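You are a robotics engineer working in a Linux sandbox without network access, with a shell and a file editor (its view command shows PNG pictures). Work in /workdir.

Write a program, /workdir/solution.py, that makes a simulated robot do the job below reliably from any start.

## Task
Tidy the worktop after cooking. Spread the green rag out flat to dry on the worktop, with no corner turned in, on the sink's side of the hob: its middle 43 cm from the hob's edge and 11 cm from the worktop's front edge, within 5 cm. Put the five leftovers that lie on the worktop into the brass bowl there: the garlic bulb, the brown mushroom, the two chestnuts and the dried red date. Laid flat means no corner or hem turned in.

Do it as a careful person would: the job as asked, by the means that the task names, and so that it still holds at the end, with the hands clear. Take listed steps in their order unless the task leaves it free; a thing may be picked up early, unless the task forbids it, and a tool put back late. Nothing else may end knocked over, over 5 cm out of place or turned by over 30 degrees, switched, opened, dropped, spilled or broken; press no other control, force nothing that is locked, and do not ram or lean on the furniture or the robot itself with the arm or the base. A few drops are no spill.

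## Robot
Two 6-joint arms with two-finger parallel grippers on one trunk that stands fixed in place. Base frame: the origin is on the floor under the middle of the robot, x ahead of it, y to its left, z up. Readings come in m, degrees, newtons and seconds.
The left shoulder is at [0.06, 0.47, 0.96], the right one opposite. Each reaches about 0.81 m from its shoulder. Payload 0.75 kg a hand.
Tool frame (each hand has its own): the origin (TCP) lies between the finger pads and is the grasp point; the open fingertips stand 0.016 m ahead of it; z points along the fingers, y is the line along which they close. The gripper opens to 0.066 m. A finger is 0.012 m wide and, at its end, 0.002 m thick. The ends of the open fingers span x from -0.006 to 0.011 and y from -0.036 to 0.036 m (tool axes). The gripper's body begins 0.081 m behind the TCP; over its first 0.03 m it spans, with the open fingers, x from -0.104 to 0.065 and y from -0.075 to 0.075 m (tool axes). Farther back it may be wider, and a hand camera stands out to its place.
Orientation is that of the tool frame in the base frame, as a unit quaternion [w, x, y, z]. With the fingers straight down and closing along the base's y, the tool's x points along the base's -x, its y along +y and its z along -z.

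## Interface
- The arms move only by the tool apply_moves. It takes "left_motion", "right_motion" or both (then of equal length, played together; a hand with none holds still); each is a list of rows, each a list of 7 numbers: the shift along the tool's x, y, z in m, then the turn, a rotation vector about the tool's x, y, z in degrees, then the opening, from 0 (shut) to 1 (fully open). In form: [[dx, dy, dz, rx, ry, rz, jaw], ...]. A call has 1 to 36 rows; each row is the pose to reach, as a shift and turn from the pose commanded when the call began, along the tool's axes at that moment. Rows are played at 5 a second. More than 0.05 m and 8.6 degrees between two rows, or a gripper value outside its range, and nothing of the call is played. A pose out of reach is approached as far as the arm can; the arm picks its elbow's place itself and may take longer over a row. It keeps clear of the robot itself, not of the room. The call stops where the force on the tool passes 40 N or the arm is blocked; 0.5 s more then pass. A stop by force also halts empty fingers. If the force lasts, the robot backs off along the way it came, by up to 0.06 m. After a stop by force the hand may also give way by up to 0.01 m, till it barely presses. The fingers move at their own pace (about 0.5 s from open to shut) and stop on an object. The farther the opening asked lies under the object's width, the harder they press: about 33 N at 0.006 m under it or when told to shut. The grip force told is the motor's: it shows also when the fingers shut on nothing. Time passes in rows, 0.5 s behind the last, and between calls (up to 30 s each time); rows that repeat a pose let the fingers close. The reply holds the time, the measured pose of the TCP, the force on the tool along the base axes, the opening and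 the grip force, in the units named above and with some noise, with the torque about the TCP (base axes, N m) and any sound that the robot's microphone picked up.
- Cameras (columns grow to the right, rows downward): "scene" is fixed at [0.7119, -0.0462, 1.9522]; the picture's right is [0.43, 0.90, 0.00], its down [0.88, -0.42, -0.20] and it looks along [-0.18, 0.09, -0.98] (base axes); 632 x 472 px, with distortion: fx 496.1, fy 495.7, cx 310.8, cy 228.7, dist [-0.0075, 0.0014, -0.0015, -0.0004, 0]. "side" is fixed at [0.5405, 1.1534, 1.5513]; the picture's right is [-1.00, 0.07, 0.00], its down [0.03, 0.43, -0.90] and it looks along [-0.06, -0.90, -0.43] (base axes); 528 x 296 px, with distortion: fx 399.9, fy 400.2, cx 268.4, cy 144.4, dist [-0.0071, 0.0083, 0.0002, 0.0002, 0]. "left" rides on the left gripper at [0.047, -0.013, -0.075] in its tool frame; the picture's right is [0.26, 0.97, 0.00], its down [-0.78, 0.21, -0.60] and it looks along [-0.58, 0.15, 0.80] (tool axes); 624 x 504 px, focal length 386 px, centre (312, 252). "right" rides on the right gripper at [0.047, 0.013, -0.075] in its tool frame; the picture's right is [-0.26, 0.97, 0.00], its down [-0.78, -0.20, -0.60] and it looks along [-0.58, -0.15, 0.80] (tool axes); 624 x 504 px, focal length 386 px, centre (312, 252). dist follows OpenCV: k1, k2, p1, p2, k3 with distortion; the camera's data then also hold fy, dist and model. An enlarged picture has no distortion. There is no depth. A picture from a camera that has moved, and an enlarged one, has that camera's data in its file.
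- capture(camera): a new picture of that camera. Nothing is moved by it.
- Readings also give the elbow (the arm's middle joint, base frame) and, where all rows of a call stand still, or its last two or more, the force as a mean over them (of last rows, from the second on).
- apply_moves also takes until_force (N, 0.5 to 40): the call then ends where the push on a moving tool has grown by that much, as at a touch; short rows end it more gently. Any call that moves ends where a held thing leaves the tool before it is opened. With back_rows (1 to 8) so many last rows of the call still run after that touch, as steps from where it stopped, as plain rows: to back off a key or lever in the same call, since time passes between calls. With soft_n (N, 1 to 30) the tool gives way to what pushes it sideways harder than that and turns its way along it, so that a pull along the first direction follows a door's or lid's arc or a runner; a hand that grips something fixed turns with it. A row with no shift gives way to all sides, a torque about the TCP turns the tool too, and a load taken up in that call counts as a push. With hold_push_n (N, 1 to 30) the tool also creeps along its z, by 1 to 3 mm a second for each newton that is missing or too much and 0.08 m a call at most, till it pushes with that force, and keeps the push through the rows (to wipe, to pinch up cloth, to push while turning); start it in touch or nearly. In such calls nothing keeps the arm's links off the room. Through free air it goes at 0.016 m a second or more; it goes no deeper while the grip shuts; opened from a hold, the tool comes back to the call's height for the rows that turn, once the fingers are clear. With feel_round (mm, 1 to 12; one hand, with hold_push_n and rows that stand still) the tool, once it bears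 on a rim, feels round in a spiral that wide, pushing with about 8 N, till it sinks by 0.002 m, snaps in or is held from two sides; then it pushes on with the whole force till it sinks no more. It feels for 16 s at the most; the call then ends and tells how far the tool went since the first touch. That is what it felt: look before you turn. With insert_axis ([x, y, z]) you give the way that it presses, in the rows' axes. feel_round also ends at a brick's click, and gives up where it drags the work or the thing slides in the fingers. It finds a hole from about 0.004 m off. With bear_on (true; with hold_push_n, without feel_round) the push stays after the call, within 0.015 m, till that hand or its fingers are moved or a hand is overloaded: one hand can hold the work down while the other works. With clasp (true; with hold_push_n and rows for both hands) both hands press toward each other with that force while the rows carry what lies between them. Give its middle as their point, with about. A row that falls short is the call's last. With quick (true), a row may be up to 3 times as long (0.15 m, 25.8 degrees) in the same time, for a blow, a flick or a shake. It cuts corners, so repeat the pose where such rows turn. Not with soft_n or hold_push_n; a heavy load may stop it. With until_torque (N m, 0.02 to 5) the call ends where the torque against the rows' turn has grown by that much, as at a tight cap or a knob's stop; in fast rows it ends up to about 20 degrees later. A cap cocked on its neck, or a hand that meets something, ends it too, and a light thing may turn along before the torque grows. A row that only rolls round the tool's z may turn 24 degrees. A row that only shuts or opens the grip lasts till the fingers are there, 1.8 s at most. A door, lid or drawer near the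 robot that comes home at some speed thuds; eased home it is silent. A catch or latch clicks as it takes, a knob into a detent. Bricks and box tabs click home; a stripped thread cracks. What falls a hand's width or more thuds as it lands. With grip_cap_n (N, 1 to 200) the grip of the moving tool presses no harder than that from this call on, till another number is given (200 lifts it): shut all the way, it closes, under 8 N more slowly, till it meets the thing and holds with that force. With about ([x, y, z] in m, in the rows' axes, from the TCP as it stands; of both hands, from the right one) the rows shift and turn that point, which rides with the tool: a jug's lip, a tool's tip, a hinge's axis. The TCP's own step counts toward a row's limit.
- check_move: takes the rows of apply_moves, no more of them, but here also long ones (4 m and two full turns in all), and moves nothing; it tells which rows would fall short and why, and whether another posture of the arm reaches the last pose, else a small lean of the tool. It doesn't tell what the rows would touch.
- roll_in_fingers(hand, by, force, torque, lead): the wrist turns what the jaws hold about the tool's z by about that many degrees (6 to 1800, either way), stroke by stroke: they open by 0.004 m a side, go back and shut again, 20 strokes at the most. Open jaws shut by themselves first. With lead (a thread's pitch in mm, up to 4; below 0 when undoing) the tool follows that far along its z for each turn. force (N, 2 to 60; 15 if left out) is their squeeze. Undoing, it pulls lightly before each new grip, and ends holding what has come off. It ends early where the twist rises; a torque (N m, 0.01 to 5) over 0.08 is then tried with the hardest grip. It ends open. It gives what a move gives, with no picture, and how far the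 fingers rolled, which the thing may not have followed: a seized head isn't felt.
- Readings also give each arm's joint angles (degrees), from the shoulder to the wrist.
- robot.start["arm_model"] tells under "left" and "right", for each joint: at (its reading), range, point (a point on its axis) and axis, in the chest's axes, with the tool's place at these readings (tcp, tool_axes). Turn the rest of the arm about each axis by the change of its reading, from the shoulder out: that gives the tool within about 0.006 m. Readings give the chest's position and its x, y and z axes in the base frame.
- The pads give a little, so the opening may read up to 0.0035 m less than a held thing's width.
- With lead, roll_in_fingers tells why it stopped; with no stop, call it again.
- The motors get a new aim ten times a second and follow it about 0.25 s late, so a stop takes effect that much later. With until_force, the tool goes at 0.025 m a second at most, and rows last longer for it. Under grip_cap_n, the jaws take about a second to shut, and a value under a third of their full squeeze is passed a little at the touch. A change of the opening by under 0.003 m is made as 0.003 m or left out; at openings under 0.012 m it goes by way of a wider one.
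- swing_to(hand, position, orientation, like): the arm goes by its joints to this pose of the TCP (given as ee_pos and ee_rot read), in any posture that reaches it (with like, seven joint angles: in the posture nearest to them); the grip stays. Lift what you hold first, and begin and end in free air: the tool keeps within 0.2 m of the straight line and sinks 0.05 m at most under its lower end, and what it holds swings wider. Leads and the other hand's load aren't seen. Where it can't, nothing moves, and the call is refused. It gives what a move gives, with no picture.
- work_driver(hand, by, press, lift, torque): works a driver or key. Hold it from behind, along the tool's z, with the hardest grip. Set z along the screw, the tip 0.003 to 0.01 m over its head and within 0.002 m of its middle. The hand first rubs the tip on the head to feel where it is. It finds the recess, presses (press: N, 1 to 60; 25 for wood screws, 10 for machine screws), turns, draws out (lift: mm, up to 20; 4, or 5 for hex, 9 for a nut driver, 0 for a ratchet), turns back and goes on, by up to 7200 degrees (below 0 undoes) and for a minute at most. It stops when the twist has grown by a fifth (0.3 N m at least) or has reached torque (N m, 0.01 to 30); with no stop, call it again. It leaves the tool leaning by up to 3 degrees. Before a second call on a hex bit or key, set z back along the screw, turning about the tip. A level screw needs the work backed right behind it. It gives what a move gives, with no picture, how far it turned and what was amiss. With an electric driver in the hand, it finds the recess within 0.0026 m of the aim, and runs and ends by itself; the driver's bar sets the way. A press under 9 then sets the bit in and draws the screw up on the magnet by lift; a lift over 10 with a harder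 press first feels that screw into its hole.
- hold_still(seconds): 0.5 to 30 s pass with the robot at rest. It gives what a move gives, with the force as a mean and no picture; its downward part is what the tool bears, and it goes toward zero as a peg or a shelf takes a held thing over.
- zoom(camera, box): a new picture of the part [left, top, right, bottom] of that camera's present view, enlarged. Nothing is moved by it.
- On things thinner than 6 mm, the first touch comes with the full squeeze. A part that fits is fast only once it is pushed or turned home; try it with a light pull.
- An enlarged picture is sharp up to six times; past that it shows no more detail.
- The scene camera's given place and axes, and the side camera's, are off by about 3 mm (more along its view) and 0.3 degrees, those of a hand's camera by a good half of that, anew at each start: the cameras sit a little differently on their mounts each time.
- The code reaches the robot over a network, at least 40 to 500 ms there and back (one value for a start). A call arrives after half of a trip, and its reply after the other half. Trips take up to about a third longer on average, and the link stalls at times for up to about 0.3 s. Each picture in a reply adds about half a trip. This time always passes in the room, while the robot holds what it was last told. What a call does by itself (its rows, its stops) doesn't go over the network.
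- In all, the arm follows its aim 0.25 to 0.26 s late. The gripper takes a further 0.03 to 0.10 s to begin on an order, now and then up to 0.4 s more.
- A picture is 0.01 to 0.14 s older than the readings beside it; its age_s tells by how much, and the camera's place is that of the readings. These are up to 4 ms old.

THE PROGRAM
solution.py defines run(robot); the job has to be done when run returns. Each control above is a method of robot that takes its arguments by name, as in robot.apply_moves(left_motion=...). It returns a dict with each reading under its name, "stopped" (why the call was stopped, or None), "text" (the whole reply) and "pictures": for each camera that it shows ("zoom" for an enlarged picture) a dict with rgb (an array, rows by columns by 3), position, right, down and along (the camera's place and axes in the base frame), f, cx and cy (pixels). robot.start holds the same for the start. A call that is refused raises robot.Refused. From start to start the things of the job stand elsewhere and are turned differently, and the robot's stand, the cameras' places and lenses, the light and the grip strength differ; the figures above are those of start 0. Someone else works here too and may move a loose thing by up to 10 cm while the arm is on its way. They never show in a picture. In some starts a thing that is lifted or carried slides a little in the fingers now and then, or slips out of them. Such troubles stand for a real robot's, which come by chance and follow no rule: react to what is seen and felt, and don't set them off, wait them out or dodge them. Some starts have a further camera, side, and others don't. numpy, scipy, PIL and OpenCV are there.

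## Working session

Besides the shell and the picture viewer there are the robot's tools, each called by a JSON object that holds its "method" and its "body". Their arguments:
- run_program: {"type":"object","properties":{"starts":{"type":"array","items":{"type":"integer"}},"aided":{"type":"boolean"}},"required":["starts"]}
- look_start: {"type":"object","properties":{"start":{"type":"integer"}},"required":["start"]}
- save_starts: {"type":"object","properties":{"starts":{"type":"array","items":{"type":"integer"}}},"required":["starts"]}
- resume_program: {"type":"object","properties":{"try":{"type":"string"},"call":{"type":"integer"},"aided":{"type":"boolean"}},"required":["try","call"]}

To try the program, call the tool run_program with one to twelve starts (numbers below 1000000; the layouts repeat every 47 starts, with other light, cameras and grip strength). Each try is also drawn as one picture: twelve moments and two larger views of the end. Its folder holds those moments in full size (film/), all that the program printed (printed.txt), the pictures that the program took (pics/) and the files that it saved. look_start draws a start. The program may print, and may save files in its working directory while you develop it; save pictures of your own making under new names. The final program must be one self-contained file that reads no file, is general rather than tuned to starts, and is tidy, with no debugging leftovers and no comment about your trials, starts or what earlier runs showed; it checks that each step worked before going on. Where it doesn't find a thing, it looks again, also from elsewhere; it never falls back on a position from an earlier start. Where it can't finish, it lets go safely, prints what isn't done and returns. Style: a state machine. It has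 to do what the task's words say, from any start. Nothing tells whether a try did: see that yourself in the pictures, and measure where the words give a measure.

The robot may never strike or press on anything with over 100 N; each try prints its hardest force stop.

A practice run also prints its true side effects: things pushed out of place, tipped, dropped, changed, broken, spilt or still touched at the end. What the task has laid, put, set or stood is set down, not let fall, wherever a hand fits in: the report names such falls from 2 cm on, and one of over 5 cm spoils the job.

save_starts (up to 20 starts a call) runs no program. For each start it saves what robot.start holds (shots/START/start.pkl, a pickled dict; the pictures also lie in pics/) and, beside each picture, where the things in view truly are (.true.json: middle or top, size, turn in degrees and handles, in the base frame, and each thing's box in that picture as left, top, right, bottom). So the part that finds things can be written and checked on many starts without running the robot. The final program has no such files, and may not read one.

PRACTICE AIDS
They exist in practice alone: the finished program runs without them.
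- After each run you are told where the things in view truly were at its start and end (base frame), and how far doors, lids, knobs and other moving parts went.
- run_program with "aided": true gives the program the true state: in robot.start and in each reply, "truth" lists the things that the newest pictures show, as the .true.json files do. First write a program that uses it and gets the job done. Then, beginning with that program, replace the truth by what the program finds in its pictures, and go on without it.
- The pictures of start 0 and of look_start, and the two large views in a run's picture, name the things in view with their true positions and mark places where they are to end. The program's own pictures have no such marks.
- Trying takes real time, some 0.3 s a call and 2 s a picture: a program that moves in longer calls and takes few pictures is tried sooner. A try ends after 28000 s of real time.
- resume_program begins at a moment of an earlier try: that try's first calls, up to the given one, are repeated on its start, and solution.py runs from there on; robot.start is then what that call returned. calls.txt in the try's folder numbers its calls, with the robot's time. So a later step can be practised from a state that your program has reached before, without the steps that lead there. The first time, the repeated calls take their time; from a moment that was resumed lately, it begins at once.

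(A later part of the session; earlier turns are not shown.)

{"method": "run_program", "body": {"starts": [2,5,8,14,18,26,34,42], "aided": true}}

```text
start 2: the program ran to its end; ended at 43 s after 34 calls; force stops 0; side effects: none; picture: runs/006_start2/film.png
truly, at the start (base frame, m): green rag middle [0.56, 0.199, 0.881], its own corners [[0.495, 0.259, 0.881], [0.528, 0.116, 0.881], [0.625, 0.14, 0.881], [0.591, 0.281, 0.881]], 100% lying open; worktop top [0.64, -0.2, 0.88], turned -90.0 degrees; dried jujube middle [0.485, -0.375, 0.888], turned -90.0 degrees; brass bowl middle [0.515, -0.214, 0.908], turned -90.0 degrees; garlic bulb middle [0.585, -0.322, 0.898], turned 3.0 degrees; shiitake mushroom middle [0.641, -0.094, 0.897], turned -73.0 degrees; chestnut middle [0.485, -0.025, 0.89], turned -90.0 degrees; chestnut middle [0.485, 0.03, 0.89], turned -90.0 degrees
truly, at the end (base frame, m): green rag middle [0.56, 0.199, 0.881], its own corners [[0.495, 0.259, 0.881], [0.528, 0.116, 0.881], [0.625, 0.14, 0.881], [0.591, 0.281, 0.881]], 100% lying open; worktop top [0.64, -0.2, 0.88], turned -90.0 degrees; dried jujube middle [0.485, -0.375, 0.888], turned -90.0 degrees; brass bowl middle [0.515, -0.214, 0.908], turned -90.0 degrees; garlic bulb middle [0.585, -0.322, 0.898], turned 3.0 degrees; shiitake mushroom middle [0.641, -0.094, 0.897], turned -73.0 degrees; chestnut middle [0.485, -0.025, 0.89], turned -90.0 degrees; chestnut middle [0.485, 0.03, 0.89], turned -90.0 degrees
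truly, parts that move: top kitchen drawer slides from 0 (shut) to 400 (open) mm: 0 at the start, 0 to 0 on the way, 0 at the end
AILED
move left 8 t 14.8 miss mm [-8.3  7.4  9.8] ways [-1 -1  1  1 -1 -1] lag [-0.03  4.96 -7.01 -0.63  6.05  0.15] F [21.3, -22.5, 1.8] jaw 0.0659 0.0
move left 9 t 17.3 miss mm [-2.6  5.4 -6.1] ways [ 1  1 -1  1  1  0] lag [ 0.4   8.07 -8.51 -0.24  7.33  0.22] F [-3.5, 4.5, 0.0] jaw 0.0659 0.0
move left 4 t 18.8 miss mm [ 1.5 -0.5 -2.6] ways [ 1  1 -1  1 -1  1] lag [ 0.27  7.3  -7.05 -0.08  5.86  0.1 ] F [-16.7, 18.1, -3.4] jaw 0.0659 0.1
look left [0.4766 0.0359 0.9486] surprise mm [-1.9 -3.3  3. ] deg [ 0.  -0.1 -0. ]
move left 4 t 20.9 miss mm [-3.   5.3 11.3] ways [-1 -1 -1  1  1 -1] lag [ 0.11  6.35 -9.72 -0.18  7.88  0.23] F [13.7, -17.2, 0.4] jaw 0.0659 0.1
move left 12 t 23.9 miss mm [-6.7  6.5 -0.3] ways [ 1 -1  1  1  1  1] lag [-0.38  6.21 -6.38  0.5   6.25 -0.03] F [10.4, -9.2, 5.0] jaw 0.0659 0.1
look right [ 0.2507 -0.2585  1.0852] surprise mm [ 3.3 -7.5  1.5] deg [-3.4  2.6 -0.6]
move right 13 t 27.9 miss mm [ 2.   0.2 -2.2] ways [-1  1 -1 -1 -1 -1] lag [-0.06  0.09 -0.06 -0.55 -0.33 -0.  ] F [-22.0, -6.1, -6.6] jaw 0.0659 0.1
move right 4 t 29.3 miss mm [-0.7  0.8  1.4] ways [ 1  1  1 -1 -1  1] lag [ 0.24  0.27  0.62 -0.62 -0.41  0.25] F [4.2, 0.3, 6.5] jaw 0.0659 0.0
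look right [ 0.5732 -0.3259  0.956 ] surprise mm [-1.4 -1.8 -2.2] deg [ 0.3  0.1 -0.3]
move right 3 t 31.2 miss mm [ -1.9   0.6 -10. ] ways [ 0 -1 -1  1  1  1] lag [ 0.13 -2.21 -0.34 -0.03  0.1   0.07] F [0.6, 0.3, -9.2] jaw 0.0659 0.1
move right 5 t 32.9 miss mm [-0.8 -2.1  1.4] ways [-1 -1  1 -1 -1 -1] lag [ 0.1  -1.29  0.13 -0.38 -0.05  0.1 ] F [17.7, 6.1, 2.1] jaw 0.0659 0.1
move right 4 t 34.3 miss mm [-1.1  1.4  2.9] ways [ 1  1  1  1 -1  1] lag [ 0.3   0.82  0.07 -0.42  0.04  0.28] F [2.9, -0.6, 7.1] jaw 0.0659 0.1
look right [ 0.4742 -0.3748  0.9492] surprise mm [ 0.3  1.  -0.6] deg [ 0.   0.1 -0. ]
move right 3 t 36.2 miss mm [-2.  -0.3 -1.1] ways [-1 -1 -1 -1  1 -1] lag [ 0.02 -1.35 -0.78 -0.68  0.33  0.04] F [0.7, 1.2, -9.9] jaw 0.0659 0.0
move right 7 t 38.3 miss mm [-2.3  1.2 -2. ] ways [ 1  1 -1  1  1 -1] lag [ 0.1   0.49 -0.85  0.16  0.23 -0.38] F [-17.3, -11.7, -6.7] jaw 0.0659 0.0
look right [ 0.4992 -0.2211  0.9971] surprise mm [-0.3 -0.7  1.3] deg [-0.1 -0.2  0.1]
move right 2 t 40.0 miss mm [-1.4  0.9 -0. ] ways [-1  0 -1  0 -1  1] lag [-0.18  0.45 -1.   -0.1   0.04  0.16] F [-15.1, -7.8, -4.9] jaw 0.0659 0.1
move right 10 t 42.7 miss mm [-0.9  0.6  3.8] ways [ 1 -1  1  1  1  1] lag [-0.04 -0.86  0.25  0.14  0.51  0.13] F [10.3, 10.7, 5.7] jaw 0.0659 0.1

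start 5: the program ran to its end; ended at 50 s after 34 calls; force stops 0; side effects: none; picture: runs/006_start5/film.png
truly, at the start (base frame, m): green rag middle [0.56, 0.299, 0.881], its own corners [[0.495, 0.359, 0.881], [0.528, 0.216, 0.881], [0.625, 0.239, 0.881], [0.591, 0.381, 0.881]], 100% lying open; worktop top [0.64, -0.1, 0.88], turned -90.0 degrees; dried jujube middle [0.485, -0.275, 0.888], turned -90.0 degrees; brass bowl middle [0.515, -0.114, 0.908], turned -90.0 degrees; garlic bulb middle [0.594, -0.235, 0.898], turned -138.0 degrees; shiitake mushroom middle [0.518, 0.016, 0.897], turned -2.0 degrees; chestnut middle [0.485, 0.075, 0.89], turned -90.0 degrees; chestnut middle [0.485, 0.13, 0.89], turned -90.0 degrees
truly, at the end (base frame, m): green rag middle [0.56, 0.299, 0.881], its own corners [[0.495, 0.359, 0.881], [0.528, 0.216, 0.881], [0.625, 0.239, 0.881], [0.591, 0.381, 0.881]], 100% lying open; worktop top [0.64, -0.1, 0.88], turned -90.0 degrees; dried jujube middle [0.485, -0.275, 0.888], turned -90.0 degrees; brass bowl middle [0.515, -0.114, 0.908], turned -90.0 degrees; garlic bulb middle [0.594, -0.235, 0.898], turned -138.0 degrees; shiitake mushroom middle [0.518, 0.016, 0.897], turned -2.0 degrees; chestnut middle [0.485, 0.075, 0.89], turned -90.0 degrees; chestnut middle [0.485, 0.13, 0.89], turned -90.0 degrees
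truly, parts that move: top kitchen drawer slides from 0 (shut) to 400 (open) mm: 0 at the start, 0 to 0 on the way, 0 at the end
-4.1] deg [-0.2  0.1 -0.2]
move left 3 t 16.6 miss mm [ -2.5   1.9 -20.7] ways [ 0 -1 -1  1  1 -1] lag [-0.05 -2.51  0.43  0.07 -0.45 -0.28] F [0.3, -1.1, -6.8] jaw 0.066 0.0
move left 5 t 18.5 miss mm [-4.6  2.5 -9.1] ways [-1 -1  1 -1  1 -1] lag [-0.09 -1.65 -0.66 -0.54  0.44 -0.15] F [-0.2, -0.6, -7.9] jaw 0.066 0.0
move left 4 t 20.2 miss mm [ 0.9 -0.9  6.6] ways [ 0  1  1 -1 -1  0] lag [-0.05  0.38  0.4  -0.48 -0.36  0.37] F [4.3, -3.8, 6.3] jaw 0.066 0.1
look left [0.4783 0.1341 0.9555] surprise mm [ 0.3 -0.7 -0.5] deg [0.  0.  0.2]
move left 2 t 22.9 miss mm [-1.7  1.7 -3.6] ways [-1 -1 -1 -1  1  1] lag [-0.11 -1.79 -0.15 -0.28 -0.05  0.17] F [-2.4, 0.9, -7.6] jaw 0.066 0.0
move left 10 t 25.8 miss mm [-3.4  1.6  3.1] ways [ 1 -1  1  1  1  1] lag [ 0.16 -0.37 -0.18 -0.09  0.55  0.03] F [7.4, -7.0, 2.6] jaw 0.066 0.1
look right [ 0.2516 -0.2637  1.0842] surprise mm [ 3.5 -8.7 -1.5] deg [-0.1  2.  -1. ]
move right 13 t 30.1 miss mm [-0.2  2.  -3.8] ways [-1  1 -1  1  1 -1] lag [ 0.03 -0.16  0.41 -0.51 -0.43 -0.03] F [-26.9, -11.7, -9.8] jaw 0.066 0.1
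move right 4 t 31.8 miss mm [-0.2  2.7  2.6] ways [ 1  1  1 -1 -1  0] lag [ 0.23 -0.26  1.34 -0.65 -0.87  0.14] F [7.6, 3.9, 8.0] jaw 0.066 0.1
look right [ 0.5852 -0.2345  0.961 ] surprise mm [0.7 2.6 1.6] deg [ 0.1  0.3 -0.1]
move right 2 t 34.5 miss mm [ -0.8  -0.3 -17.2] ways [-1 -1 -1 -1  1  1] lag [ 0.01 -2.92  1.29 -0.65 -1.13  0.3 ] F [-4.3, -2.1, -8.8] jaw 0.066 0.0
move right 5 t 36.4 miss mm [-2.1  0.6 -0.3] ways [ 1 -1  1 -1 -1  1] lag [ 0.26 -1.56  0.4  -0.63 -0.34  0.44] F [17.9, 8.1, 3.3] jaw 0.066 0.1
move right 4 t 38.1 miss mm [-1.5 -0.2  3.2] ways [-1  1  1 -1 -1 -1] lag [-0.03  0.43  0.43 -0.64 -0.51  0.09] F [3.1, 1.7, 6.7] jaw 0.066 0.1
look right [ 0.4732 -0.2802  0.9497] surprise mm [-1.  -0.1 -0.3] deg [ 0.  -0.1 -0.1]
move right 2 t 41.0 miss mm [-1.3 -2.2 -3.2] ways [ 0 -1 -1 -1  1  1] lag [ 0.25 -1.67 -0.14 -0.65 -0.21  0.75] F [-1.3, -0.2, -9.2] jaw 0.066 0.1
move right 7 t 43.4 miss mm [-3.8  0.6 -1.2] ways [ 1  1 -1  1  1 -1] lag [ 0.02  1.01 -1.66 -0.03  0.73 -0.36] F [-21.9, -18.3, -9.1] jaw 0.066 0.1
look right [ 0.5001 -0.1229  0.9971] surprise mm [0.7 0.6 0.3] deg [-0.  -0.   0.2]
move right 2 t 46.1 miss mm [-0.3 -1.4 -1.3] ways [-1  1 -1 -1  1 -1] lag [-0.03  0.97 -1.63 -0.6   0.85 -0.17] F [-20.5, -15.4, -8.5] jaw 0.066 0.0
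move right 11 t 49.3 miss mm [-1.3 -1.6  4.2] ways [ 1 -1  1  1  1  1] lag [ 0.06 -0.61  0.18  0.16  0.43  0.19] F [9.4, 9.8, 5.4] jaw 0.066 0.0

start 8: the program ran to its end; ended at 39 s after 34 calls; force stops 0; side effects: none; picture: runs/006_start8/film.png
truly, at the start (base frame, m): green rag middle [0.56, 0.299, 0.881], its own corners [[0.495, 0.359, 0.881], [0.528, 0.216, 0.881], [0.625, 0.24, 0.881], [0.591, 0.381, 0.881]], 100% lying open; worktop top [0.64, -0.1, 0.88], turned -90.0 degrees; dried jujube middle [0.485, -0.275, 0.888], turned -90.0 degrees; brass bowl middle [0.515, -0.114, 0.908], turned -90.0 degrees; garlic bulb middle [0.57, -0.231, 0.898], turned -177.0 degrees; shiitake mushroom middle [0.618, 0.031, 0.897], turned 33.0 degrees; chestnut middle [0.485, 0.075, 0.89], turned -90.0 degrees; chestnut middle [0.485, 0.13, 0.89], turned -90.0 degrees
truly, at the end (base frame, m): green rag middle [0.56, 0.299, 0.881], its own corners [[0.495, 0.359, 0.881], [0.528, 0.216, 0.881], [0.625, 0.24, 0.881], [0.591, 0.381, 0.881]], 100% lying open; worktop top [0.64, -0.1, 0.88], turned -90.0 degrees; dried jujube middle [0.485, -0.275, 0.888], turned -90.0 degrees; brass bowl middle [0.515, -0.114, 0.908], turned -90.0 degrees; garlic bulb middle [0.57, -0.231, 0.898], turned -177.0 degrees; shiitake mushroom middle [0.618, 0.031, 0.897], turned 33.0 degrees; chestnut middle [0.485, 0.075, 0.89], turned -90.0 degrees; chestnut middle [0.485, 0.13, 0.89], turned -90.0 degrees
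truly, parts that move: top kitchen drawer slides from 0 (shut) to 400 (open) mm: 0 at the start, 0 to 0 on the way, 0 at the end
 0.2]
move left 3 t 12.7 miss mm [ -0.9  -2.8 -16.4] ways [ 1 -1  1  1  1 -1] lag [ 0.22 -2.68  1.26 -0.38 -0.47  0.17] F [23.9, -19.2, 1.0] jaw 0.0659 0.0
move left 6 t 14.6 miss mm [ 0.1 -0.5 -4.4] ways [ 1 -1  1 -1  1  1] lag [ 0.31 -2.12  0.41 -0.53  0.36  0.29] F [19.3, -15.8, 1.8] jaw 0.0659 0.0
move left 4 t 16.0 miss mm [ 0.3 -0.8  4.4] ways [-1  1  1  1 -1 -1] lag [-0.13  0.24  0.87 -0.16 -0.63 -0.21] F [3.2, -3.2, 7.3] jaw 0.0659 0.2
look left [0.4776 0.1356 0.954 ] surprise mm [-0.2 -1.1  0.7] deg [0.2 0.  0.1]
move left 3 t 17.9 miss mm [ 0.3  1.2 -2.7] ways [ 0 -1 -1 -1  1  1] lag [ 0.09 -2.11 -0.15 -0.56  0.13  0.48] F [4.5, -3.7, -6.2] jaw 0.0659 0.1
move left 10 t 20.6 miss mm [-1.2  2.4  4.6] ways [ 1 -1  1  1  1  1] lag [ 0.46 -0.96  0.55 -0.13  0.13  0.36] F [11.2, -10.7, 5.8] jaw 0.0659 0.1
look right [ 0.2423 -0.2506  1.0834] surprise mm [-6.9  3.  -1.1] deg [-1.9 -0.6  2.5]
move right 12 t 24.1 miss mm [-2.6  1.4 -3.1] ways [-1  1 -1 -1  1 -1] lag [-0.17  0.51 -0.7  -0.59  0.04 -0.18] F [-26.6, -11.7, -9.1] jaw 0.0659 0.1
move right 4 t 25.6 miss mm [-1.1  0.  -4.3] ways [-1  1  1 -1 -1  0] lag [-0.02  0.31  0.13 -0.82 -0.14 -0.13] F [7.5, 4.9, 6.3] jaw 0.0659 0.1
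look right [ 0.5592 -0.2382  0.9519] surprise mm [-0.3 -3.2 -0.9] deg [-0.1 -0.2  0.2]
move right 3 t 27.5 miss mm [-0.7 -1.  -8.7] ways [ 1 -1 -1 -1  1  1] lag [ 0.43 -1.84 -0.9  -0.78  0.36  0.06] F [-1.8, -2.1, -10.7] jaw 0.0659 0.0
move right 5 t 29.1 miss mm [ 1.  -1.4 -0.7] ways [-1 -1  1 -1 -1 -1] lag [ 0.09 -1.7   0.47 -0.62 -0.37  0.13] F [18.6, 9.3, 3.1] jaw 0.0659 0.1
move right 4 t 30.6 miss mm [-0.3  1.5  2. ] ways [ 1  1  1  1 -1  1] lag [ 0.19  0.67  0.27 -0.21 -0.05  0.1 ] F [3.4, 0.7, 6.9] jaw 0.0659 0.1
look right [ 0.4759 -0.2775  0.9491] surprise mm [ 0.2 -0.2 -0.1] deg [ 0.  -0.1  0. ]
move right 3 t 32.5 miss mm [-0.2  0.   1.3] ways [-1 -1 -1 -1  1 -1] lag [-0.1  -1.48 -0.68 -0.54  0.22 -0.05] F [-0.4, 0.5, -10.3] jaw 0.0659 0.0
move right 7 t 34.6 miss mm [-0.4  3.3  1.5] ways [ 1  1 -1  1  1 -1] lag [ 0.19 -0.2   0.83 -0.4  -0.51 -0.29] F [-25.7, -21.1, -10.6] jaw 0.0659 0.1
look right [ 0.5015 -0.1202  0.9991] surprise mm [-0.9 -0.4 -0.7] deg [ 0.1  0.1 -0.1]
move right 2 t 36.3 miss mm [ 1.2  0.6 -2.4] ways [-1 -1  1 -1 -1  0] lag [-0.2  -1.93  0.65 -0.29 -0.1   0.13] F [25.6, 21.0, 8.5] jaw 0.0659 0.0
move right 11 t 39.1 miss mm [-1.9 -1.8  2.9] ways [ 1 -1  1  1  1  1] lag [ 0.24 -0.79  0.22 -0.07  0.21  0.21] F [11.1, 11.1, 6.2] jaw 0.0659 0.1

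start 14: the program ran to its end; ended at 39 s after 34 calls; force stops 0; side effects: none; picture: runs/006_start14/film.png
truly, at the start (base frame, m): green rag middle [0.61, 0.249, 0.881], its own corners [[0.545, 0.309, 0.881], [0.578, 0.166, 0.881], [0.675, 0.19, 0.881], [0.641, 0.331, 0.881]], 100% lying open; worktop top [0.69, -0.15, 0.88], turned -90.0 degrees; dried jujube middle [0.535, -0.325, 0.888], turned -90.0 degrees; brass bowl middle [0.565, -0.164, 0.908], turned -90.0 degrees; garlic bulb middle [0.659, -0.333, 0.898], turned 17.0 degrees; shiitake mushroom middle [0.626, 0.003, 0.897], turned 136.0 degrees; chestnut middle [0.535, 0.025, 0.89], turned -90.0 degrees; chestnut middle [0.535, 0.08, 0.89], turned -90.0 degrees
truly, at the end (base frame, m): green rag middle [0.61, 0.249, 0.881], its own corners [[0.545, 0.309, 0.881], [0.578, 0.166, 0.881], [0.675, 0.19, 0.881], [0.641, 0.331, 0.881]], 100% lying open; worktop top [0.69, -0.15, 0.88], turned -90.0 degrees; dried jujube middle [0.535, -0.325, 0.888], turned -90.0 degrees; brass bowl middle [0.565, -0.164, 0.908], turned -90.0 degrees; garlic bulb middle [0.659, -0.333, 0.898], turned 17.0 degrees; shiitake mushroom middle [0.626, 0.003, 0.897], turned 136.0 degrees; chestnut middle [0.535, 0.025, 0.89], turned -90.0 degrees; chestnut middle [0.535, 0.08, 0.89], turned -90.0 degrees
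truly, parts that move: top kitchen drawer slides from 0 (shut) to 400 (open) mm: 0 at the start, 0 to 0 on the way, 0 at the end
 -0.2  0.3]
move left 4 t 12.2 miss mm [ -1.3  -0.2 -12.9] ways [-1 -1  1  1  1 -1] lag [-0.09 -1.93  0.04 -0.04  0.08 -0.56] F [20.7, -19.3, 1.4] jaw 0.0659 0.1
move left 7 t 14.2 miss mm [ 0.2 -0.7  1. ] ways [-1  1 -1  1  1 -1] lag [ 0.    0.63 -0.76 -0.44  0.52  0.1 ] F [-28.0, 22.7, -9.4] jaw 0.0659 0.0
move left 4 t 15.6 miss mm [ 2.1 -0.3  2.5] ways [ 0  1  1 -1 -1  1] lag [ 0.01  0.09  1.33 -0.6  -0.86  0.26] F [5.1, -5.2, 7.0] jaw 0.0659 0.0
look left [0.5252 0.087  0.9533] surprise mm [-1.9 -0.2  2. ] deg [0.3 0.  0.2]
move left 3 t 17.3 miss mm [ 1.5  1.5 -2.5] ways [ 0 -1 -1 -1  1  0] lag [ 0.16 -2.32  0.6  -0.73 -0.55  0.18] F [-6.3, 4.8, -9.5] jaw 0.0659 0.0
move left 12 t 20.3 miss mm [-0.4  2.6  3.9] ways [ 1 -1  1  1  1  1] lag [ 0.63 -0.86  0.51 -0.09  0.2   0.44] F [11.0, -10.0, 6.2] jaw 0.0659 0.1
look right [ 0.2446 -0.2544  1.0912] surprise mm [-2.2 -1.5  7. ] deg [-3.1  0.7 -0.2]
move right 15 t 24.2 miss mm [-0.1 -1.8 -4.8] ways [-1  1 -1 -1  1 -1] lag [ 0.03  0.12 -0.25 -0.75 -0.05  0.14] F [-35.4, -8.0, -9.8] jaw 0.0659 0.0
move right 4 t 25.6 miss mm [0.2 0.9 0.9] ways [ 1  1  1 -1 -1  1] lag [ 0.32 -0.16  1.35 -0.99 -0.92  0.32] F [8.9, 1.4, 8.0] jaw 0.0659 0.0
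look right [ 0.636  -0.3392  0.9481] surprise mm [-11.1  -4.4  -9.8] deg [ 0.9 -0.4  0.1]
move right 5 t 27.7 miss mm [-0.4  0.4  3.6] ways [-1  1 -1  1  1 -1] lag [-0.05  1.55 -2.61 -0.68  1.37 -0.26] F [-8.7, -1.4, 0.9] jaw 0.0659 0.0
move right 5 t 29.5 miss mm [ 0.6 -0.1 -9.9] ways [ 1 -1  1 -1 -1  1] lag [ 0.29 -2.08  0.83 -0.81 -0.55  0.4 ] F [21.8, 6.7, 3.1] jaw 0.0659 0.1
move right 3 t 30.7 miss mm [-1.2  0.6 -2.3] ways [ 0  1  1  1 -1  0] lag [ 0.22  0.44  0.47 -0.52 -0.39  0.18] F [4.7, 1.2, 7.5] jaw 0.0659 0.1
look right [ 0.5233 -0.3268  0.9434] surprise mm [-0.8  0.5 -1.5] deg [-0.  -0.2 -0.1]
move right 3 t 32.3 miss mm [ 1.3 -0.9  2.6] ways [-1 -1 -1  0  1 -1] lag [ 0.1  -1.87 -0.52 -0.71  0.08  0.33] F [-3.1, -0.3, -9.8] jaw 0.0659 0.1
move right 7 t 34.3 miss mm [ 1.2 -1.1  1.2] ways [ 1  1 -1 -1  1 -1] lag [ 0.34 -0.75  1.58 -0.6  -1.01 -0.16] F [-5.9, -3.3, -0.8] jaw 0.0659 0.0
look right [ 0.5574 -0.1726  1.0143] surprise mm [ 4.2  0.2 12.7] deg [-0.  -1.8  0.5]
move right 2 t 35.8 miss mm [-0.   0.2 -4.5] ways [ 1 -1  1  1 -1 -1] lag [ 0.18 -2.77  1.99 -0.17 -1.44 -0.27] F [10.9, 7.2, 0.7] jaw 0.0659 0.1
move right 12 t 38.8 miss mm [-4.1 -4.6  2. ] ways [ 1 -1  1  1  1  1] lag [ 0.01 -0.48  0.11  0.05  0.39 -0.03] F [10.2, 10.4, 5.9] jaw 0.0659 0.1

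start 18: the program ran to its end; ended at 36 s after 34 calls; force stops 0; side effects: none; picture: runs/006_start18/film.png
truly, at the start (base frame, m): green rag middle [0.56, 0.349, 0.881], its own corners [[0.495, 0.409, 0.881], [0.528, 0.266, 0.881], [0.625, 0.29, 0.881], [0.591, 0.431, 0.881]], 100% lying open; worktop top [0.64, -0.05, 0.88], turned -90.0 degrees; dried jujube middle [0.485, -0.225, 0.888], turned -90.0 degrees; brass bowl middle [0.515, -0.064, 0.908], turned -90.0 degrees; garlic bulb middle [0.552, -0.174, 0.898], turned 69.0 degrees; shiitake mushroom middle [0.614, 0.125, 0.897], turned -141.0 degrees; chestnut middle [0.485, 0.125, 0.89], turned -90.0 degrees; chestnut middle [0.485, 0.18, 0.89], turned -90.0 degrees
truly, at the end (base frame, m): green rag middle [0.56, 0.349, 0.881], its own corners [[0.495, 0.409, 0.881], [0.528, 0.266, 0.881], [0.625, 0.29, 0.881], [0.591, 0.431, 0.881]], 100% lying open; worktop top [0.64, -0.05, 0.88], turned -90.0 degrees; dried jujube middle [0.485, -0.225, 0.888], turned -90.0 degrees; brass bowl middle [0.515, -0.064, 0.908], turned -90.0 degrees; garlic bulb middle [0.552, -0.174, 0.898], turned 69.0 degrees; shiitake mushroom middle [0.614, 0.125, 0.897], turned -141.0 degrees; chestnut middle [0.485, 0.125, 0.89], turned -90.0 degrees; chestnut middle [0.485, 0.18, 0.89], turned -90.0 degrees
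truly, parts that move: top kitchen drawer slides from 0 (shut) to 400 (open) mm: 0 at the start, 0 to 0 on the way, 0 at the end
.1 -0.1]
move left 3 t 11.4 miss mm [ -1.3  -0.9 -15.5] ways [ 1 -1 -1  1  1  1] lag [ 0.2  -2.96  0.9   0.03 -0.66  0.13] F [1.2, 1.0, -7.6] jaw 0.0659 0.0
move left 5 t 13.0 miss mm [-0.7 -1.5  0.6] ways [ 1 -1  1 -1  1 -1] lag [ 0.   -1.87  0.36 -0.11  0.25 -0.13] F [18.1, -12.5, 1.1] jaw 0.0659 0.1
move left 4 t 14.4 miss mm [0.1 0.3 2.9] ways [-1  1  1  1 -1  1] lag [-0.03  0.42  0.37 -0.28 -0.41  0.36] F [-0.2, -1.3, 5.3] jaw 0.0659 0.0
look left [0.4768 0.1859 0.9523] surprise mm [-0.2 -0.4  0.2] deg [ 0.1 -0.   0.1]
move left 3 t 16.0 miss mm [-1.4  1.9 -1.8] ways [ 1 -1 -1 -1  1  1] lag [ 0.23 -1.8  -0.38 -0.36  0.08  0.08] F [0.6, 0.6, -7.9] jaw 0.0659 0.0
move left 10 t 18.6 miss mm [-0.6  2.   4.2] ways [ 1 -1  1  1  1  1] lag [ 0.28 -0.85  0.2   0.05  0.33  0.35] F [9.4, -9.3, 3.9] jaw 0.0659 0.2
look right [ 0.2535 -0.25    1.0844] surprise mm [ 4.8  5.1 -1.1] deg [ 0.9 -1.2  1.5]
move right 12 t 21.9 miss mm [-3.   0.9 -1.2] ways [-1  1 -1  1  1 -1] lag [ 0.07  0.82 -0.98 -0.51  0.16 -0.01] F [-24.6, -13.0, -9.3] jaw 0.0659 0.0
move right 4 t 23.3 miss mm [ 0.9 -2.  -1.5] ways [ 0  1  1 -1 -1  1] lag [ 0.19  0.55  0.34 -0.67 -0.33  0.22] F [6.8, 2.5, 6.6] jaw 0.0659 0.1
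look right [ 0.5428 -0.1799  0.9558] surprise mm [-1.7  1.1  0.1] deg [ 0.1 -0.1 -0. ]
move right 3 t 24.9 miss mm [  0.3  -0.  -11.2] ways [-1 -1 -1  1  1 -1] lag [ 0.18 -1.63 -0.86 -0.65  0.48 -0.03] F [-3.4, -1.1, -9.5] jaw 0.0659 0.0
move right 4 t 26.2 miss mm [ 0.2 -1.8 -2.6] ways [-1 -1  1 -1 -1  0] lag [ 0.18 -1.18 -0.16 -0.64  0.12  0.27] F [17.3, 10.8, 2.7] jaw 0.0659 0.2
move right 4 t 27.6 miss mm [-0.6  1.   2.5] ways [ 1  1  1  1 -1  1] lag [ 0.35  0.75  0.32 -0.51 -0.46  0.7 ] F [4.1, 1.2, 6.8] jaw 0.0659 0.2
look right [ 0.476  -0.2288  0.9494] surprise mm [ 0.   0.2 -0.5] deg [ 0.  -0.1  0. ]
move right 3 t 29.4 miss mm [-0.5 -0.7 -0.1] ways [-1 -1 -1  0  1  1] lag [ 0.23 -1.27 -0.69 -0.72 -0.02  0.43] F [0.9, -0.2, -7.9] jaw 0.0659 0.1
move right 7 t 31.4 miss mm [-0.7  0.8  0. ] ways [ 1  1 -1 -1  1 -1] lag [ 0.33  0.76 -0.99 -0.52  0.39 -0.14] F [-24.9, -21.8, -10.4] jaw 0.0659 0.0
look right [ 0.5004 -0.0758  0.9984] surprise mm [-0.4 -0.1  0.1] deg [ 0.   0.  -0.1]
move right 2 t 32.9 miss mm [-0.  -0.2 -0.5] ways [-1 -1  1  1 -1  1] lag [ 0.03 -1.1  -0.08 -0.35 -0.12  0.44] F [22.8, 19.8, 9.5] jaw 0.0659 0.0
move right 12 t 35.9 miss mm [-0.6 -2.   4.7] ways [ 1 -1  1  1  1  1] lag [ 0.31 -0.13 -0.03 -0.02  0.48  0.17] F [10.2, 8.5, 5.5] jaw 0.0659 0.0

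start 26: the program ran to its end; ended at 50 s after 34 calls; force stops 0; side effects: none; picture: runs/006_start26/film.png
truly, at the start (base frame, m): green rag middle [0.61, 0.299, 0.881], its own corners [[0.545, 0.359, 0.881], [0.578, 0.216, 0.881], [0.675, 0.24, 0.881], [0.641, 0.381, 0.881]], 100% lying open; worktop top [0.69, -0.1, 0.88], turned -90.0 degrees; dried jujube middle [0.535, -0.275, 0.888], turned -90.0 degrees; brass bowl middle [0.565, -0.114, 0.908], turned -90.0 degrees; garlic bulb middle [0.616, -0.273, 0.898], turned -164.0 degrees; shiitake mushroom middle [0.612, 0.077, 0.897], turned 89.0 degrees; chestnut middle [0.535, 0.075, 0.89], turned -90.0 degrees; chestnut middle [0.535, 0.13, 0.89], turned -90.0 degrees
truly, at the end (base frame, m): green rag middle [0.61, 0.299, 0.881], its own corners [[0.545, 0.359, 0.881], [0.578, 0.216, 0.881], [0.675, 0.24, 0.881], [0.641, 0.381, 0.881]], 100% lying open; worktop top [0.69, -0.1, 0.88], turned -90.0 degrees; dried jujube middle [0.535, -0.275, 0.888], turned -90.0 degrees; brass bowl middle [0.565, -0.114, 0.908], turned -90.0 degrees; garlic bulb middle [0.616, -0.273, 0.898], turned -164.0 degrees; shiitake mushroom middle [0.612, 0.077, 0.897], turned 89.0 degrees; chestnut middle [0.535, 0.075, 0.89], turned -90.0 degrees; chestnut middle [0.535, 0.13, 0.89], turned -90.0 degrees
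truly, parts that move: top kitchen drawer slides from 0 (shut) to 400 (open) mm: 0 at the start, 0 to 0 on the way, 0 at the end
5.3]
move left 4 t 16.1 miss mm [ -0.5   0.  -14.5] ways [-1 -1  1  1 -1 -1] lag [ 0.02 -2.    0.21 -0.13 -0.53  0.01] F [25.3, -17.6, 3.1] jaw 0.0659 0.1
move left 5 t 18.0 miss mm [-0.9  2.3  1.8] ways [ 0  1 -1  1  1 -1] lag [ 0.24  0.53 -0.36 -0.38 -0.    0.06] F [-23.7, 16.2, -8.3] jaw 0.0659 0.1
move left 4 t 19.7 miss mm [-0.2 -1.3  3.2] ways [ 1  1  1 -1 -1  1] lag [ 0.31  0.6   0.43 -0.72 -0.45  0.48] F [4.7, -3.7, 7.0] jaw 0.0659 0.1
look left [0.5153 0.132  0.9566] surprise mm [-9.7 -3.4  4.9] deg [ 1.6 -1.4 -1.1]
move left 2 t 22.4 miss mm [-0.6  1.3 -2.1] ways [-1  1 -1 -1  1 -1] lag [ 0.14  0.82 -1.32 -0.82  0.82  0.15] F [-24.7, 16.2, -8.7] jaw 0.0659 0.0
move left 12 t 25.6 miss mm [0.1 3.  4.3] ways [ 1 -1  1  1  1  1] lag [ 0.77 -0.64  0.25 -0.2   0.27  1.  ] F [9.5, -13.0, 6.6] jaw 0.0659 0.1
look right [ 0.2514 -0.2602  1.0848] surprise mm [ 3.4 -5.6 -1. ] deg [-1.   2.1 -0.6]
move right 14 t 30.4 miss mm [ 1.7  0.6 -4.8] ways [-1  1 -1 -1  1 -1] lag [ 0.04 -0.46  0.81 -0.65 -0.49  0.1 ] F [-27.9, -9.7, -8.9] jaw 0.0659 0.0
move right 4 t 32.0 miss mm [-0.2  1.  -0.4] ways [ 1 -1  1 -1 -1  1] lag [ 0.4  -1.04  1.02 -1.04 -0.68  0.21] F [14.8, 6.5, 6.3] jaw 0.0659 0.0
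look right [ 0.6036 -0.2721  0.9576] surprise mm [-2.4  3.5  0.9] deg [ 0.2  0.2 -0.1]
move right 3 t 35.0 miss mm [ -3.   -1.6 -17.1] ways [-1 -1 -1 -1  1 -1] lag [-0.04 -2.01 -0.58 -0.67  0.19 -0.35] F [-4.4, -1.2, -8.3] jaw 0.0659 0.0
move right 4 t 36.7 miss mm [ 0.   1.6 -4.6] ways [ 1 -1  1  1 -1 -1] lag [ 0.34 -1.94  0.8  -0.64 -0.46  0.53] F [20.0, 7.7, 3.8] jaw 0.0659 0.0
move right 4 t 38.4 miss mm [-0.  -0.2  3.2] ways [-1  1  1 -1 -1  1] lag [ 0.07  0.03  0.56 -1.09 -0.28  0.51] F [1.8, 1.8, 5.3] jaw 0.0659 0.1
look right [ 0.5256 -0.2789  0.9501] surprise mm [ 0.3  0.3 -0.3] deg [-0.  -0.1 -0.1]
move right 2 t 40.9 miss mm [-1.5  0.2 -4. ] ways [ 1 -1 -1 -1  1  0] lag [ 0.26 -1.83 -0.33 -0.86  0.17  0.26] F [0.8, 0.0, -7.6] jaw 0.0659 0.0
move right 7 t 43.3 miss mm [-0.  -0.7  3.5] ways [ 1  1 -1  0  1 -1] lag [ 0.28  0.13 -0.17 -0.44  0.13 -0.28] F [-25.5, -19.6, -10.8] jaw 0.0659 0.0
look right [ 0.547  -0.1283  1.0022] surprise mm [ 0.5 -1.2  0.9] deg [-0.  -0.   0.1]
move right 2 t 46.0 miss mm [0.9 0.2 1.9] ways [ 0  0  1  1 -1 -1] lag [ 0.23 -0.25  0.91 -0.23 -0.36 -0.12] F [-17.4, -13.3, -5.5] jaw 0.0659 0.1
move right 13 t 49.5 miss mm [-0.6 -3.5  3.8] ways [ 1 -1  1  1  1  1] lag [ 0.4  -0.54  0.44  0.13  0.29  0.5 ] F [10.0, 9.5, 5.4] jaw 0.0659 0.0

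start 34: the program ran to its end; ended at 47 s after 34 calls; force stops 0; side effects: none; picture: runs/006_start34/film.png
truly, at the start (base frame, m): green rag middle [0.61, 0.249, 0.881], its own corners [[0.545, 0.309, 0.881], [0.578, 0.166, 0.881], [0.675, 0.19, 0.881], [0.641, 0.331, 0.881]], 100% lying open; worktop top [0.69, -0.15, 0.88], turned -90.0 degrees; dried jujube middle [0.535, -0.325, 0.888], turned -90.0 degrees; brass bowl middle [0.565, -0.164, 0.908], turned -90.0 degrees; garlic bulb middle [0.544, -0.257, 0.898], turned -90.0 degrees; shiitake mushroom middle [0.633, -0.007, 0.897], turned -3.0 degrees; chestnut middle [0.535, 0.025, 0.89], turned -90.0 degrees; chestnut middle [0.535, 0.08, 0.89], turned -90.0 degrees
truly, at the end (base frame, m): green rag middle [0.61, 0.249, 0.881], its own corners [[0.545, 0.309, 0.881], [0.578, 0.166, 0.881], [0.675, 0.19, 0.881], [0.641, 0.331, 0.881]], 100% lying open; worktop top [0.69, -0.15, 0.88], turned -90.0 degrees; dried jujube middle [0.535, -0.325, 0.888], turned -90.0 degrees; brass bowl middle [0.565, -0.164, 0.908], turned -90.0 degrees; garlic bulb middle [0.544, -0.257, 0.898], turned -90.0 degrees; shiitake mushroom middle [0.633, -0.007, 0.897], turned -3.0 degrees; chestnut middle [0.535, 0.025, 0.89], turned -90.0 degrees; chestnut middle [0.535, 0.08, 0.89], turned -90.0 degrees
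truly, parts that move: top kitchen drawer slides from 0 (shut) to 400 (open) mm: 0 at the start, 0 to 0 on the way, 0 at the end
-0.1 -0.4  0.1]
move left 4 t 15.8 miss mm [ -1.   -1.  -11.9] ways [-1 -1  1  1 -1 -1] lag [-0.05 -1.82  0.44 -0.73 -0.59  0.3 ] F [19.4, -17.3, 0.6] jaw 0.0659 0.0
move left 7 t 18.0 miss mm [ 0.7 -0.5  1.1] ways [-1  1 -1  1  1 -1] lag [-0.03  0.47 -0.42 -0.46  0.18 -0.01] F [-26.4, 20.2, -10.1] jaw 0.0659 0.2
move left 4 t 19.6 miss mm [1.2 0.4 1.5] ways [ 0  1  1  1 -1 -1] lag [ 0.08  0.58  0.37 -0.49 -0.22  0.05] F [5.4, -5.8, 8.0] jaw 0.0659 0.1
look left [0.5253 0.0868 0.9508] surprise mm [-0.8 -0.4  0.1] deg [ 0.2 -0.   0.2]
move left 3 t 22.2 miss mm [ 0.7  0.  -7.8] ways [-1 -1 -1  1  1 -1] lag [-0.01 -2.28 -0.1  -0.36 -0.11  0.04] F [-2.5, 1.0, -9.9] jaw 0.0659 0.1
move left 13 t 25.6 miss mm [-0.1  3.2  5.5] ways [ 1 -1  1  1  1  1] lag [ 0.64 -0.15 -0.05 -0.15  0.73  0.7 ] F [10.4, -10.0, 5.4] jaw 0.0659 0.1
look right [ 0.2544 -0.2546  1.0879] surprise mm [ 6.6 -0.   3.1] deg [-1.7  0.5 -0.2]
move right 11 t 29.2 miss mm [-0.1  0.9 -1.4] ways [-1  1 -1 -1 -1 -1] lag [ 0.13  0.58 -0.73 -0.6  -0.22  0.22] F [-16.2, -6.5, -3.4] jaw 0.0659 0.1
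move right 4 t 30.9 miss mm [-1.   0.7 -1.5] ways [ 0  1  1 -1 -1  1] lag [ 0.11  0.45  0.23 -0.73 -0.34  0.49] F [1.0, 1.5, 7.6] jaw 0.0659 0.0
look right [ 0.5321 -0.2626  0.9535] surprise mm [-1.4 -1.7 -1.6] deg [ 0.1 -0.4 -0.1]
move right 3 t 33.4 miss mm [-1.4  1.7 -8. ] ways [ 1 -1 -1 -1  1  0] lag [ 0.36 -1.7  -0.76 -0.72  0.31  0.33] F [1.2, 1.0, -7.9] jaw 0.0659 0.1
move right 4 t 35.0 miss mm [ 0.1  1.  -3.4] ways [-1 -1  1 -1 -1 -1] lag [ 0.05 -1.92  0.52 -0.7  -0.55  0.08] F [18.2, 6.9, 2.0] jaw 0.0659 0.1
move right 4 t 36.6 miss mm [-0.1  0.7 -1.2] ways [-1  1  1 -1 -1 -1] lag [ 0.05  0.26  0.38 -0.71 -0.36  0.08] F [2.0, 0.1, 5.7] jaw 0.0659 0.0
look right [ 0.525  -0.3278  0.9457] surprise mm [ 0.3 -0.3 -0.4] deg [-0. -0.  0.]
move right 3 t 39.1 miss mm [-0.7  1.2 -0.3] ways [ 1 -1 -1 -1  1  1] lag [ 0.36 -1.62 -0.72 -0.69  0.27  0.42] F [2.2, 0.0, -8.6] jaw 0.0659 0.0
move right 7 t 41.3 miss mm [-2.1  3.   1.5] ways [ 1  1 -1  1  1 -1] lag [ 0.27  0.34 -0.44 -0.44  0.05 -0.18] F [-23.4, -15.0, -8.7] jaw 0.0659 0.1
look right [ 0.5488 -0.1695  1.0003] surprise mm [-0.6 -0.2  0.7] deg [ 0.  -0.  -0.1]
move right 2 t 43.8 miss mm [1.3 1.2 1.3] ways [-1  1 -1 -1 -1 -1] lag [ 0.07  0.08  0.06 -0.83 -0.47  0.06] F [-22.8, -14.2, -6.3] jaw 0.0659 0.1
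move right 12 t 47.0 miss mm [-1.2 -3.   3.3] ways [ 1 -1  1  1  1  1] lag [ 0.57 -0.8   0.33 -0.14 -0.02  0.56] F [8.2, 8.9, 4.5] jaw 0.0659 0.0

start 42: the program ran to its end; ended at 46 s after 34 calls; force stops 0; side effects: none; picture: runs/006_start42/film.png
truly, at the start (base frame, m): green rag middle [0.61, 0.299, 0.881], its own corners [[0.545, 0.359, 0.881], [0.578, 0.216, 0.881], [0.675, 0.239, 0.881], [0.641, 0.381, 0.881]], 100% lying open; worktop top [0.69, -0.1, 0.88], turned -90.0 degrees; dried jujube middle [0.535, -0.275, 0.888], turned -90.0 degrees; brass bowl middle [0.565, -0.114, 0.908], turned -90.0 degrees; garlic bulb middle [0.606, -0.301, 0.898], turned -58.0 degrees; shiitake mushroom middle [0.624, -0.009, 0.897], turned 87.0 degrees; chestnut middle [0.535, 0.075, 0.89], turned -90.0 degrees; chestnut middle [0.535, 0.13, 0.89], turned -90.0 degrees
truly, at the end (base frame, m): green rag middle [0.61, 0.299, 0.881], its own corners [[0.545, 0.359, 0.881], [0.578, 0.216, 0.881], [0.675, 0.239, 0.881], [0.641, 0.381, 0.881]], 100% lying open; worktop top [0.69, -0.1, 0.88], turned -90.0 degrees; dried jujube middle [0.535, -0.275, 0.888], turned -90.0 degrees; brass bowl middle [0.565, -0.114, 0.908], turned -90.0 degrees; garlic bulb middle [0.606, -0.301, 0.898], turned -58.0 degrees; shiitake mushroom middle [0.624, -0.009, 0.897], turned 87.0 degrees; chestnut middle [0.535, 0.075, 0.89], turned -90.0 degrees; chestnut middle [0.535, 0.13, 0.89], turned -90.0 degrees
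truly, parts that move: top kitchen drawer slides from 0 (shut) to 400 (open) mm: 0 at the start, 0 to 0 on the way, 0 at the end
g [ 0.1 -0.4  0.1]
move left 4 t 14.9 miss mm [  0.3  -2.2 -13.6] ways [-1 -1  1  1  1 -1] lag [-0.08 -2.14  0.66 -0.51 -0.13 -0.03] F [17.9, -16.6, -0.4] jaw 0.0661 0.0
move left 8 t 17.3 miss mm [1.2 0.9 1.3] ways [-1  1 -1 -1  1 -1] lag [ 0.02  0.61 -0.96 -0.47  0.63 -0.08] F [-25.1, 18.8, -9.4] jaw 0.0661 0.1
move left 4 t 18.9 miss mm [ 0.9 -0.1  0.1] ways [ 0  1  1  1 -1 -1] lag [ 0.1   0.23  0.66 -0.58 -0.39 -0.08] F [1.9, -2.0, 5.3] jaw 0.0661 0.1
look left [0.5262 0.1368 0.9487] surprise mm [-1.  -0.1  0.2] deg [0.2 0.  0.2]
move left 3 t 21.3 miss mm [ 0.6 -0.8 -4.4] ways [ 1 -1 -1 -1  1  1] lag [ 0.37 -2.16 -0.17 -0.75  0.04  0.46] F [-1.6, 3.0, -9.3] jaw 0.0661 0.0
move left 12 t 24.6 miss mm [-1.6  2.9  4.9] ways [ 1 -1  1  1  1  1] lag [ 0.36 -0.48  0.2  -0.17  0.35  0.44] F [10.1, -9.3, 5.3] jaw 0.0661 0.1
look right [ 0.2491 -0.2511  1.0856] surprise mm [1.5 2.2 0.9] deg [ 2.9 -1.2  1. ]
move right 13 t 28.9 miss mm [-1.1  1.1 -4.7] ways [-1  1 -1  1  1 -1] lag [ 0.12  0.25 -0.69 -0.58  0.36  0.17] F [-26.8, -7.1, -8.6] jaw 0.0661 0.0
move right 4 t 30.5 miss mm [-0.8 -0.2 -0.9] ways [ 0  1  1 -1 -1  1] lag [ 0.17  0.31 -0.03 -1.02  0.09  0.39] F [2.7, 0.8, 5.4] jaw 0.0661 0.0
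look right [ 0.5939 -0.3019  0.9574] surprise mm [-1.3  1.9  1.1] deg [ 0.2  0.1 -0.1]
move right 3 t 32.9 miss mm [ -1.5  -0.3 -12.1] ways [-1 -1 -1  1  1 -1] lag [ 0.17 -1.86 -0.61 -0.61  0.16  0.07] F [-6.5, -0.9, -8.6] jaw 0.0661 0.0
move right 4 t 34.5 miss mm [ 0.   0.1 -2.7] ways [ 1 -1  1 -1 -1  1] lag [ 0.46 -1.79  0.36 -0.75 -0.36  0.49] F [21.4, 7.7, 3.4] jaw 0.0661 0.0
move right 4 t 36.1 miss mm [-0.1  0.8  2.4] ways [-1  1  1  1 -1 -1] lag [ 0.13  0.29  0.47 -0.76 -0.47  0.59] F [4.0, 2.0, 7.1] jaw 0.0661 0.0
look right [ 0.5247 -0.2776  0.9496] surprise mm [-0.7  0.1 -0.3] deg [ 0.  -0.1  0. ]
move right 3 t 38.5 miss mm [-0.5 -1.6 -2.4] ways [-1 -1 -1 -1  1  1] lag [ 0.26 -1.69 -0.72 -1.02  0.09  0.64] F [-2.0, 0.5, -8.8] jaw 0.0661 0.0
move right 7 t 40.6 miss mm [0.5 1.2 1.8] ways [ 1  1 -1  0  1 -1] lag [ 0.3  -0.47  0.95 -0.65 -0.7  -0.21] F [-3.2, -2.2, 1.4] jaw 0.0661 0.0
look right [ 0.5476 -0.1246  0.9982] surprise mm [-0.1 -0.3 -0.5] deg [-0.1 -0.   0. ]
move right 2 t 42.9 miss mm [ 0.2  0.9 -2.1] ways [-1 -1  1  1 -1 -1] lag [-0.03 -2.18  1.1  -0.49 -0.72 -0.32] F [20.5, 13.4, 4.8] jaw 0.0661 0.1
move right 13 t 46.3 miss mm [ 0.4 -3.5  4.1] ways [ 1 -1  1  1  1  1] lag [ 0.64 -0.45  0.19 -0.12  0.54  0.84] F [10.3, 9.5, 4.8] jaw 0.0661 0.1
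```

```bash
cd /workdir; ls . src exp runs; head -9 runs/006_start2/printed.txt | cut -c1-200; echo; grep -h look runs/006_start*/printed.txt | awk '{print}' | cut -c1-120 | grep -E "FAIL|mm \[.*[0-9]{2}\.|mm \[.*[5-9]\.[0-9]" 
```

```text
.:
__pycache__
exp
geo.py
kin.py
lib.py
mk.sh
montage.py
pics
reg.py
runs
shots
solution.py
src
start0
t_fr.py
t_reg.py
t_shape.py
t_tips.py
v

exp:
e1.py
e2.py
e3.py

runs:
004_start0
005_start43
006_start14
006_start18
006_start2
006_start26
006_start34
006_start42
006_start5
006_start8

src:
a_geometry.py
b_speckles.py
c_arm.py
z_debug.py
move left 7 t 2.0 miss mm [-0.8  2.9  4.7] ways [-1 -1  1 -1 -1 -1] lag [-0.03 -0.77  0.32 -0.18 -0.19 -0.14] F [8.5, -12.0, 6.0] jaw 0.0659 0.0
move right 6 t 4.1 miss mm [-1.7  0.2  3.3] ways [ 1 -1  1  0 -1 -1] lag [-0.1  -1.15  0.41  0.02  0.   -0.28] F [9.7, 10.8, 7.6] jaw 0.0659 0.2
look left [0.2581 0.2573 1.0839] surprise mm [ 8.6  3.5 -0.4] deg [-2.2  2.7  0.2]
move left 16 t 9.4 miss mm [ 1.8 -0.7 -0.2] ways [-1  1 -1  1 -1 -1] lag [ 0.15  0.17  0.42 -0.59 -0.9   0.5 ] F [-20.7, 18.3, -4.2] jaw 0.0659 0.0
move left 12 t 12.0 miss mm [ 21.2 -23.2 126. ] ways [ 1  1 -1 -1  1  1] lag [ 0.12 13.73 -8.41 -0.1   9.74 -0.28] F [6.3, -4.4, 28.5] jaw 0.0659 0.1
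look left FAILED
move left 8 t 14.8 miss mm [-8.3  7.4  9.8] ways [-1 -1  1  1 -1 -1] lag [-0.03  4.96 -7.01 -0.63  6.05  0.15] F [21.3, -22.5, 1.8] jaw 0.0659 0.0
move left 9 t 17.3 miss mm [-2.6  5.4 -6.1] ways [ 1  1 -1  1  1  0] lag [ 0.4   8.07 -8.51 -0.24  7.33  0.22] F [-3.5, 4.5, 0.0] jaw 0.0659 0.0
move left 4 t 18.8 miss mm [ 1.5 -0.5 -2.6] ways [ 1  1 -1  1 -1  1] lag [ 0.27  7.3  -7.05 -0.08  5.86  0.1 ] F [-16.7, 18.1, -3.4] jaw 0.0659 0.1

look left [0.2426 0.2498 1.0828] surprise mm [-6.1 -3.1 -0.6] deg [1.8 1.1 0.4]
look right [ 0.636  -0.3392  0.9481] surprise mm [-11.1  -4.4  -9.8] deg [ 0.9 -0.4  0.1]
look right [ 0.5574 -0.1726  1.0143] surprise mm [ 4.2  0.2 12.7] deg [-0.  -1.8  0.5]
look left [0.243  0.2472 1.0882] surprise mm [-6.2 -5.4  3.8] deg [ 3.  -1.7 -1.1]
look left [0.595  0.1442 0.9474] surprise mm [-1.   6.2 -4.6] deg [-0.3 -0.1 -0.1]
look right [ 0.2535 -0.25    1.0844] surprise mm [ 4.8  5.1 -1.1] deg [ 0.9 -1.2  1.5]
look left [0.2581 0.2573 1.0839] surprise mm [ 8.6  3.5 -0.4] deg [-2.2  2.7  0.2]
look left FAILED
look right [ 0.2507 -0.2585  1.0852] surprise mm [ 3.3 -7.5  1.5] deg [-3.4  2.6 -0.6]
look left [0.2887 0.3002 1.0655] surprise mm [ 40.7  46.  -18.1] deg [ 3.  -0.8  7.6]
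look left [0.5389 0.034  0.9605] surprise mm [-48.3 -60.8  10.8] deg [-4.7  2.9 -5.3]
look left [0.5153 0.132  0.9566] surprise mm [-9.7 -3.4  4.9] deg [ 1.6 -1.4 -1.1]
look right [ 0.2514 -0.2602  1.0848] surprise mm [ 3.4 -5.6 -1. ] deg [-1.   2.1 -0.6]
look left [0.259  0.2477 1.0855] surprise mm [11.2 -4.3  0.1] deg [-0.6 -0.4  1. ]
look right [ 0.2544 -0.2546  1.0879] surprise mm [ 6.6 -0.   3.1] deg [-1.7  0.5 -0.2]
look left [0.2451 0.2432 1.0882] surprise mm [-4.3 -9.4  3.1] deg [ 4.6 -3.1 -2.4]
look right [ 0.2516 -0.2637  1.0842] surprise mm [ 3.5 -8.7 -1.5] deg [-0.1  2.  -1. ]
look left [0.24   0.2526 1.0866] surprise mm [-8.2 -0.5  2.6] deg [ 1.4 -0.4 -1.3]
look left [0.5875 0.0585 0.94  ] surprise mm [-1.   5.7 -3.6] deg [-0.5 -0.2  0.2]
look right [ 0.2423 -0.2506  1.0834] surprise mm [-6.9  3.  -1.1] deg [-1.9 -0.6  2.5]
```

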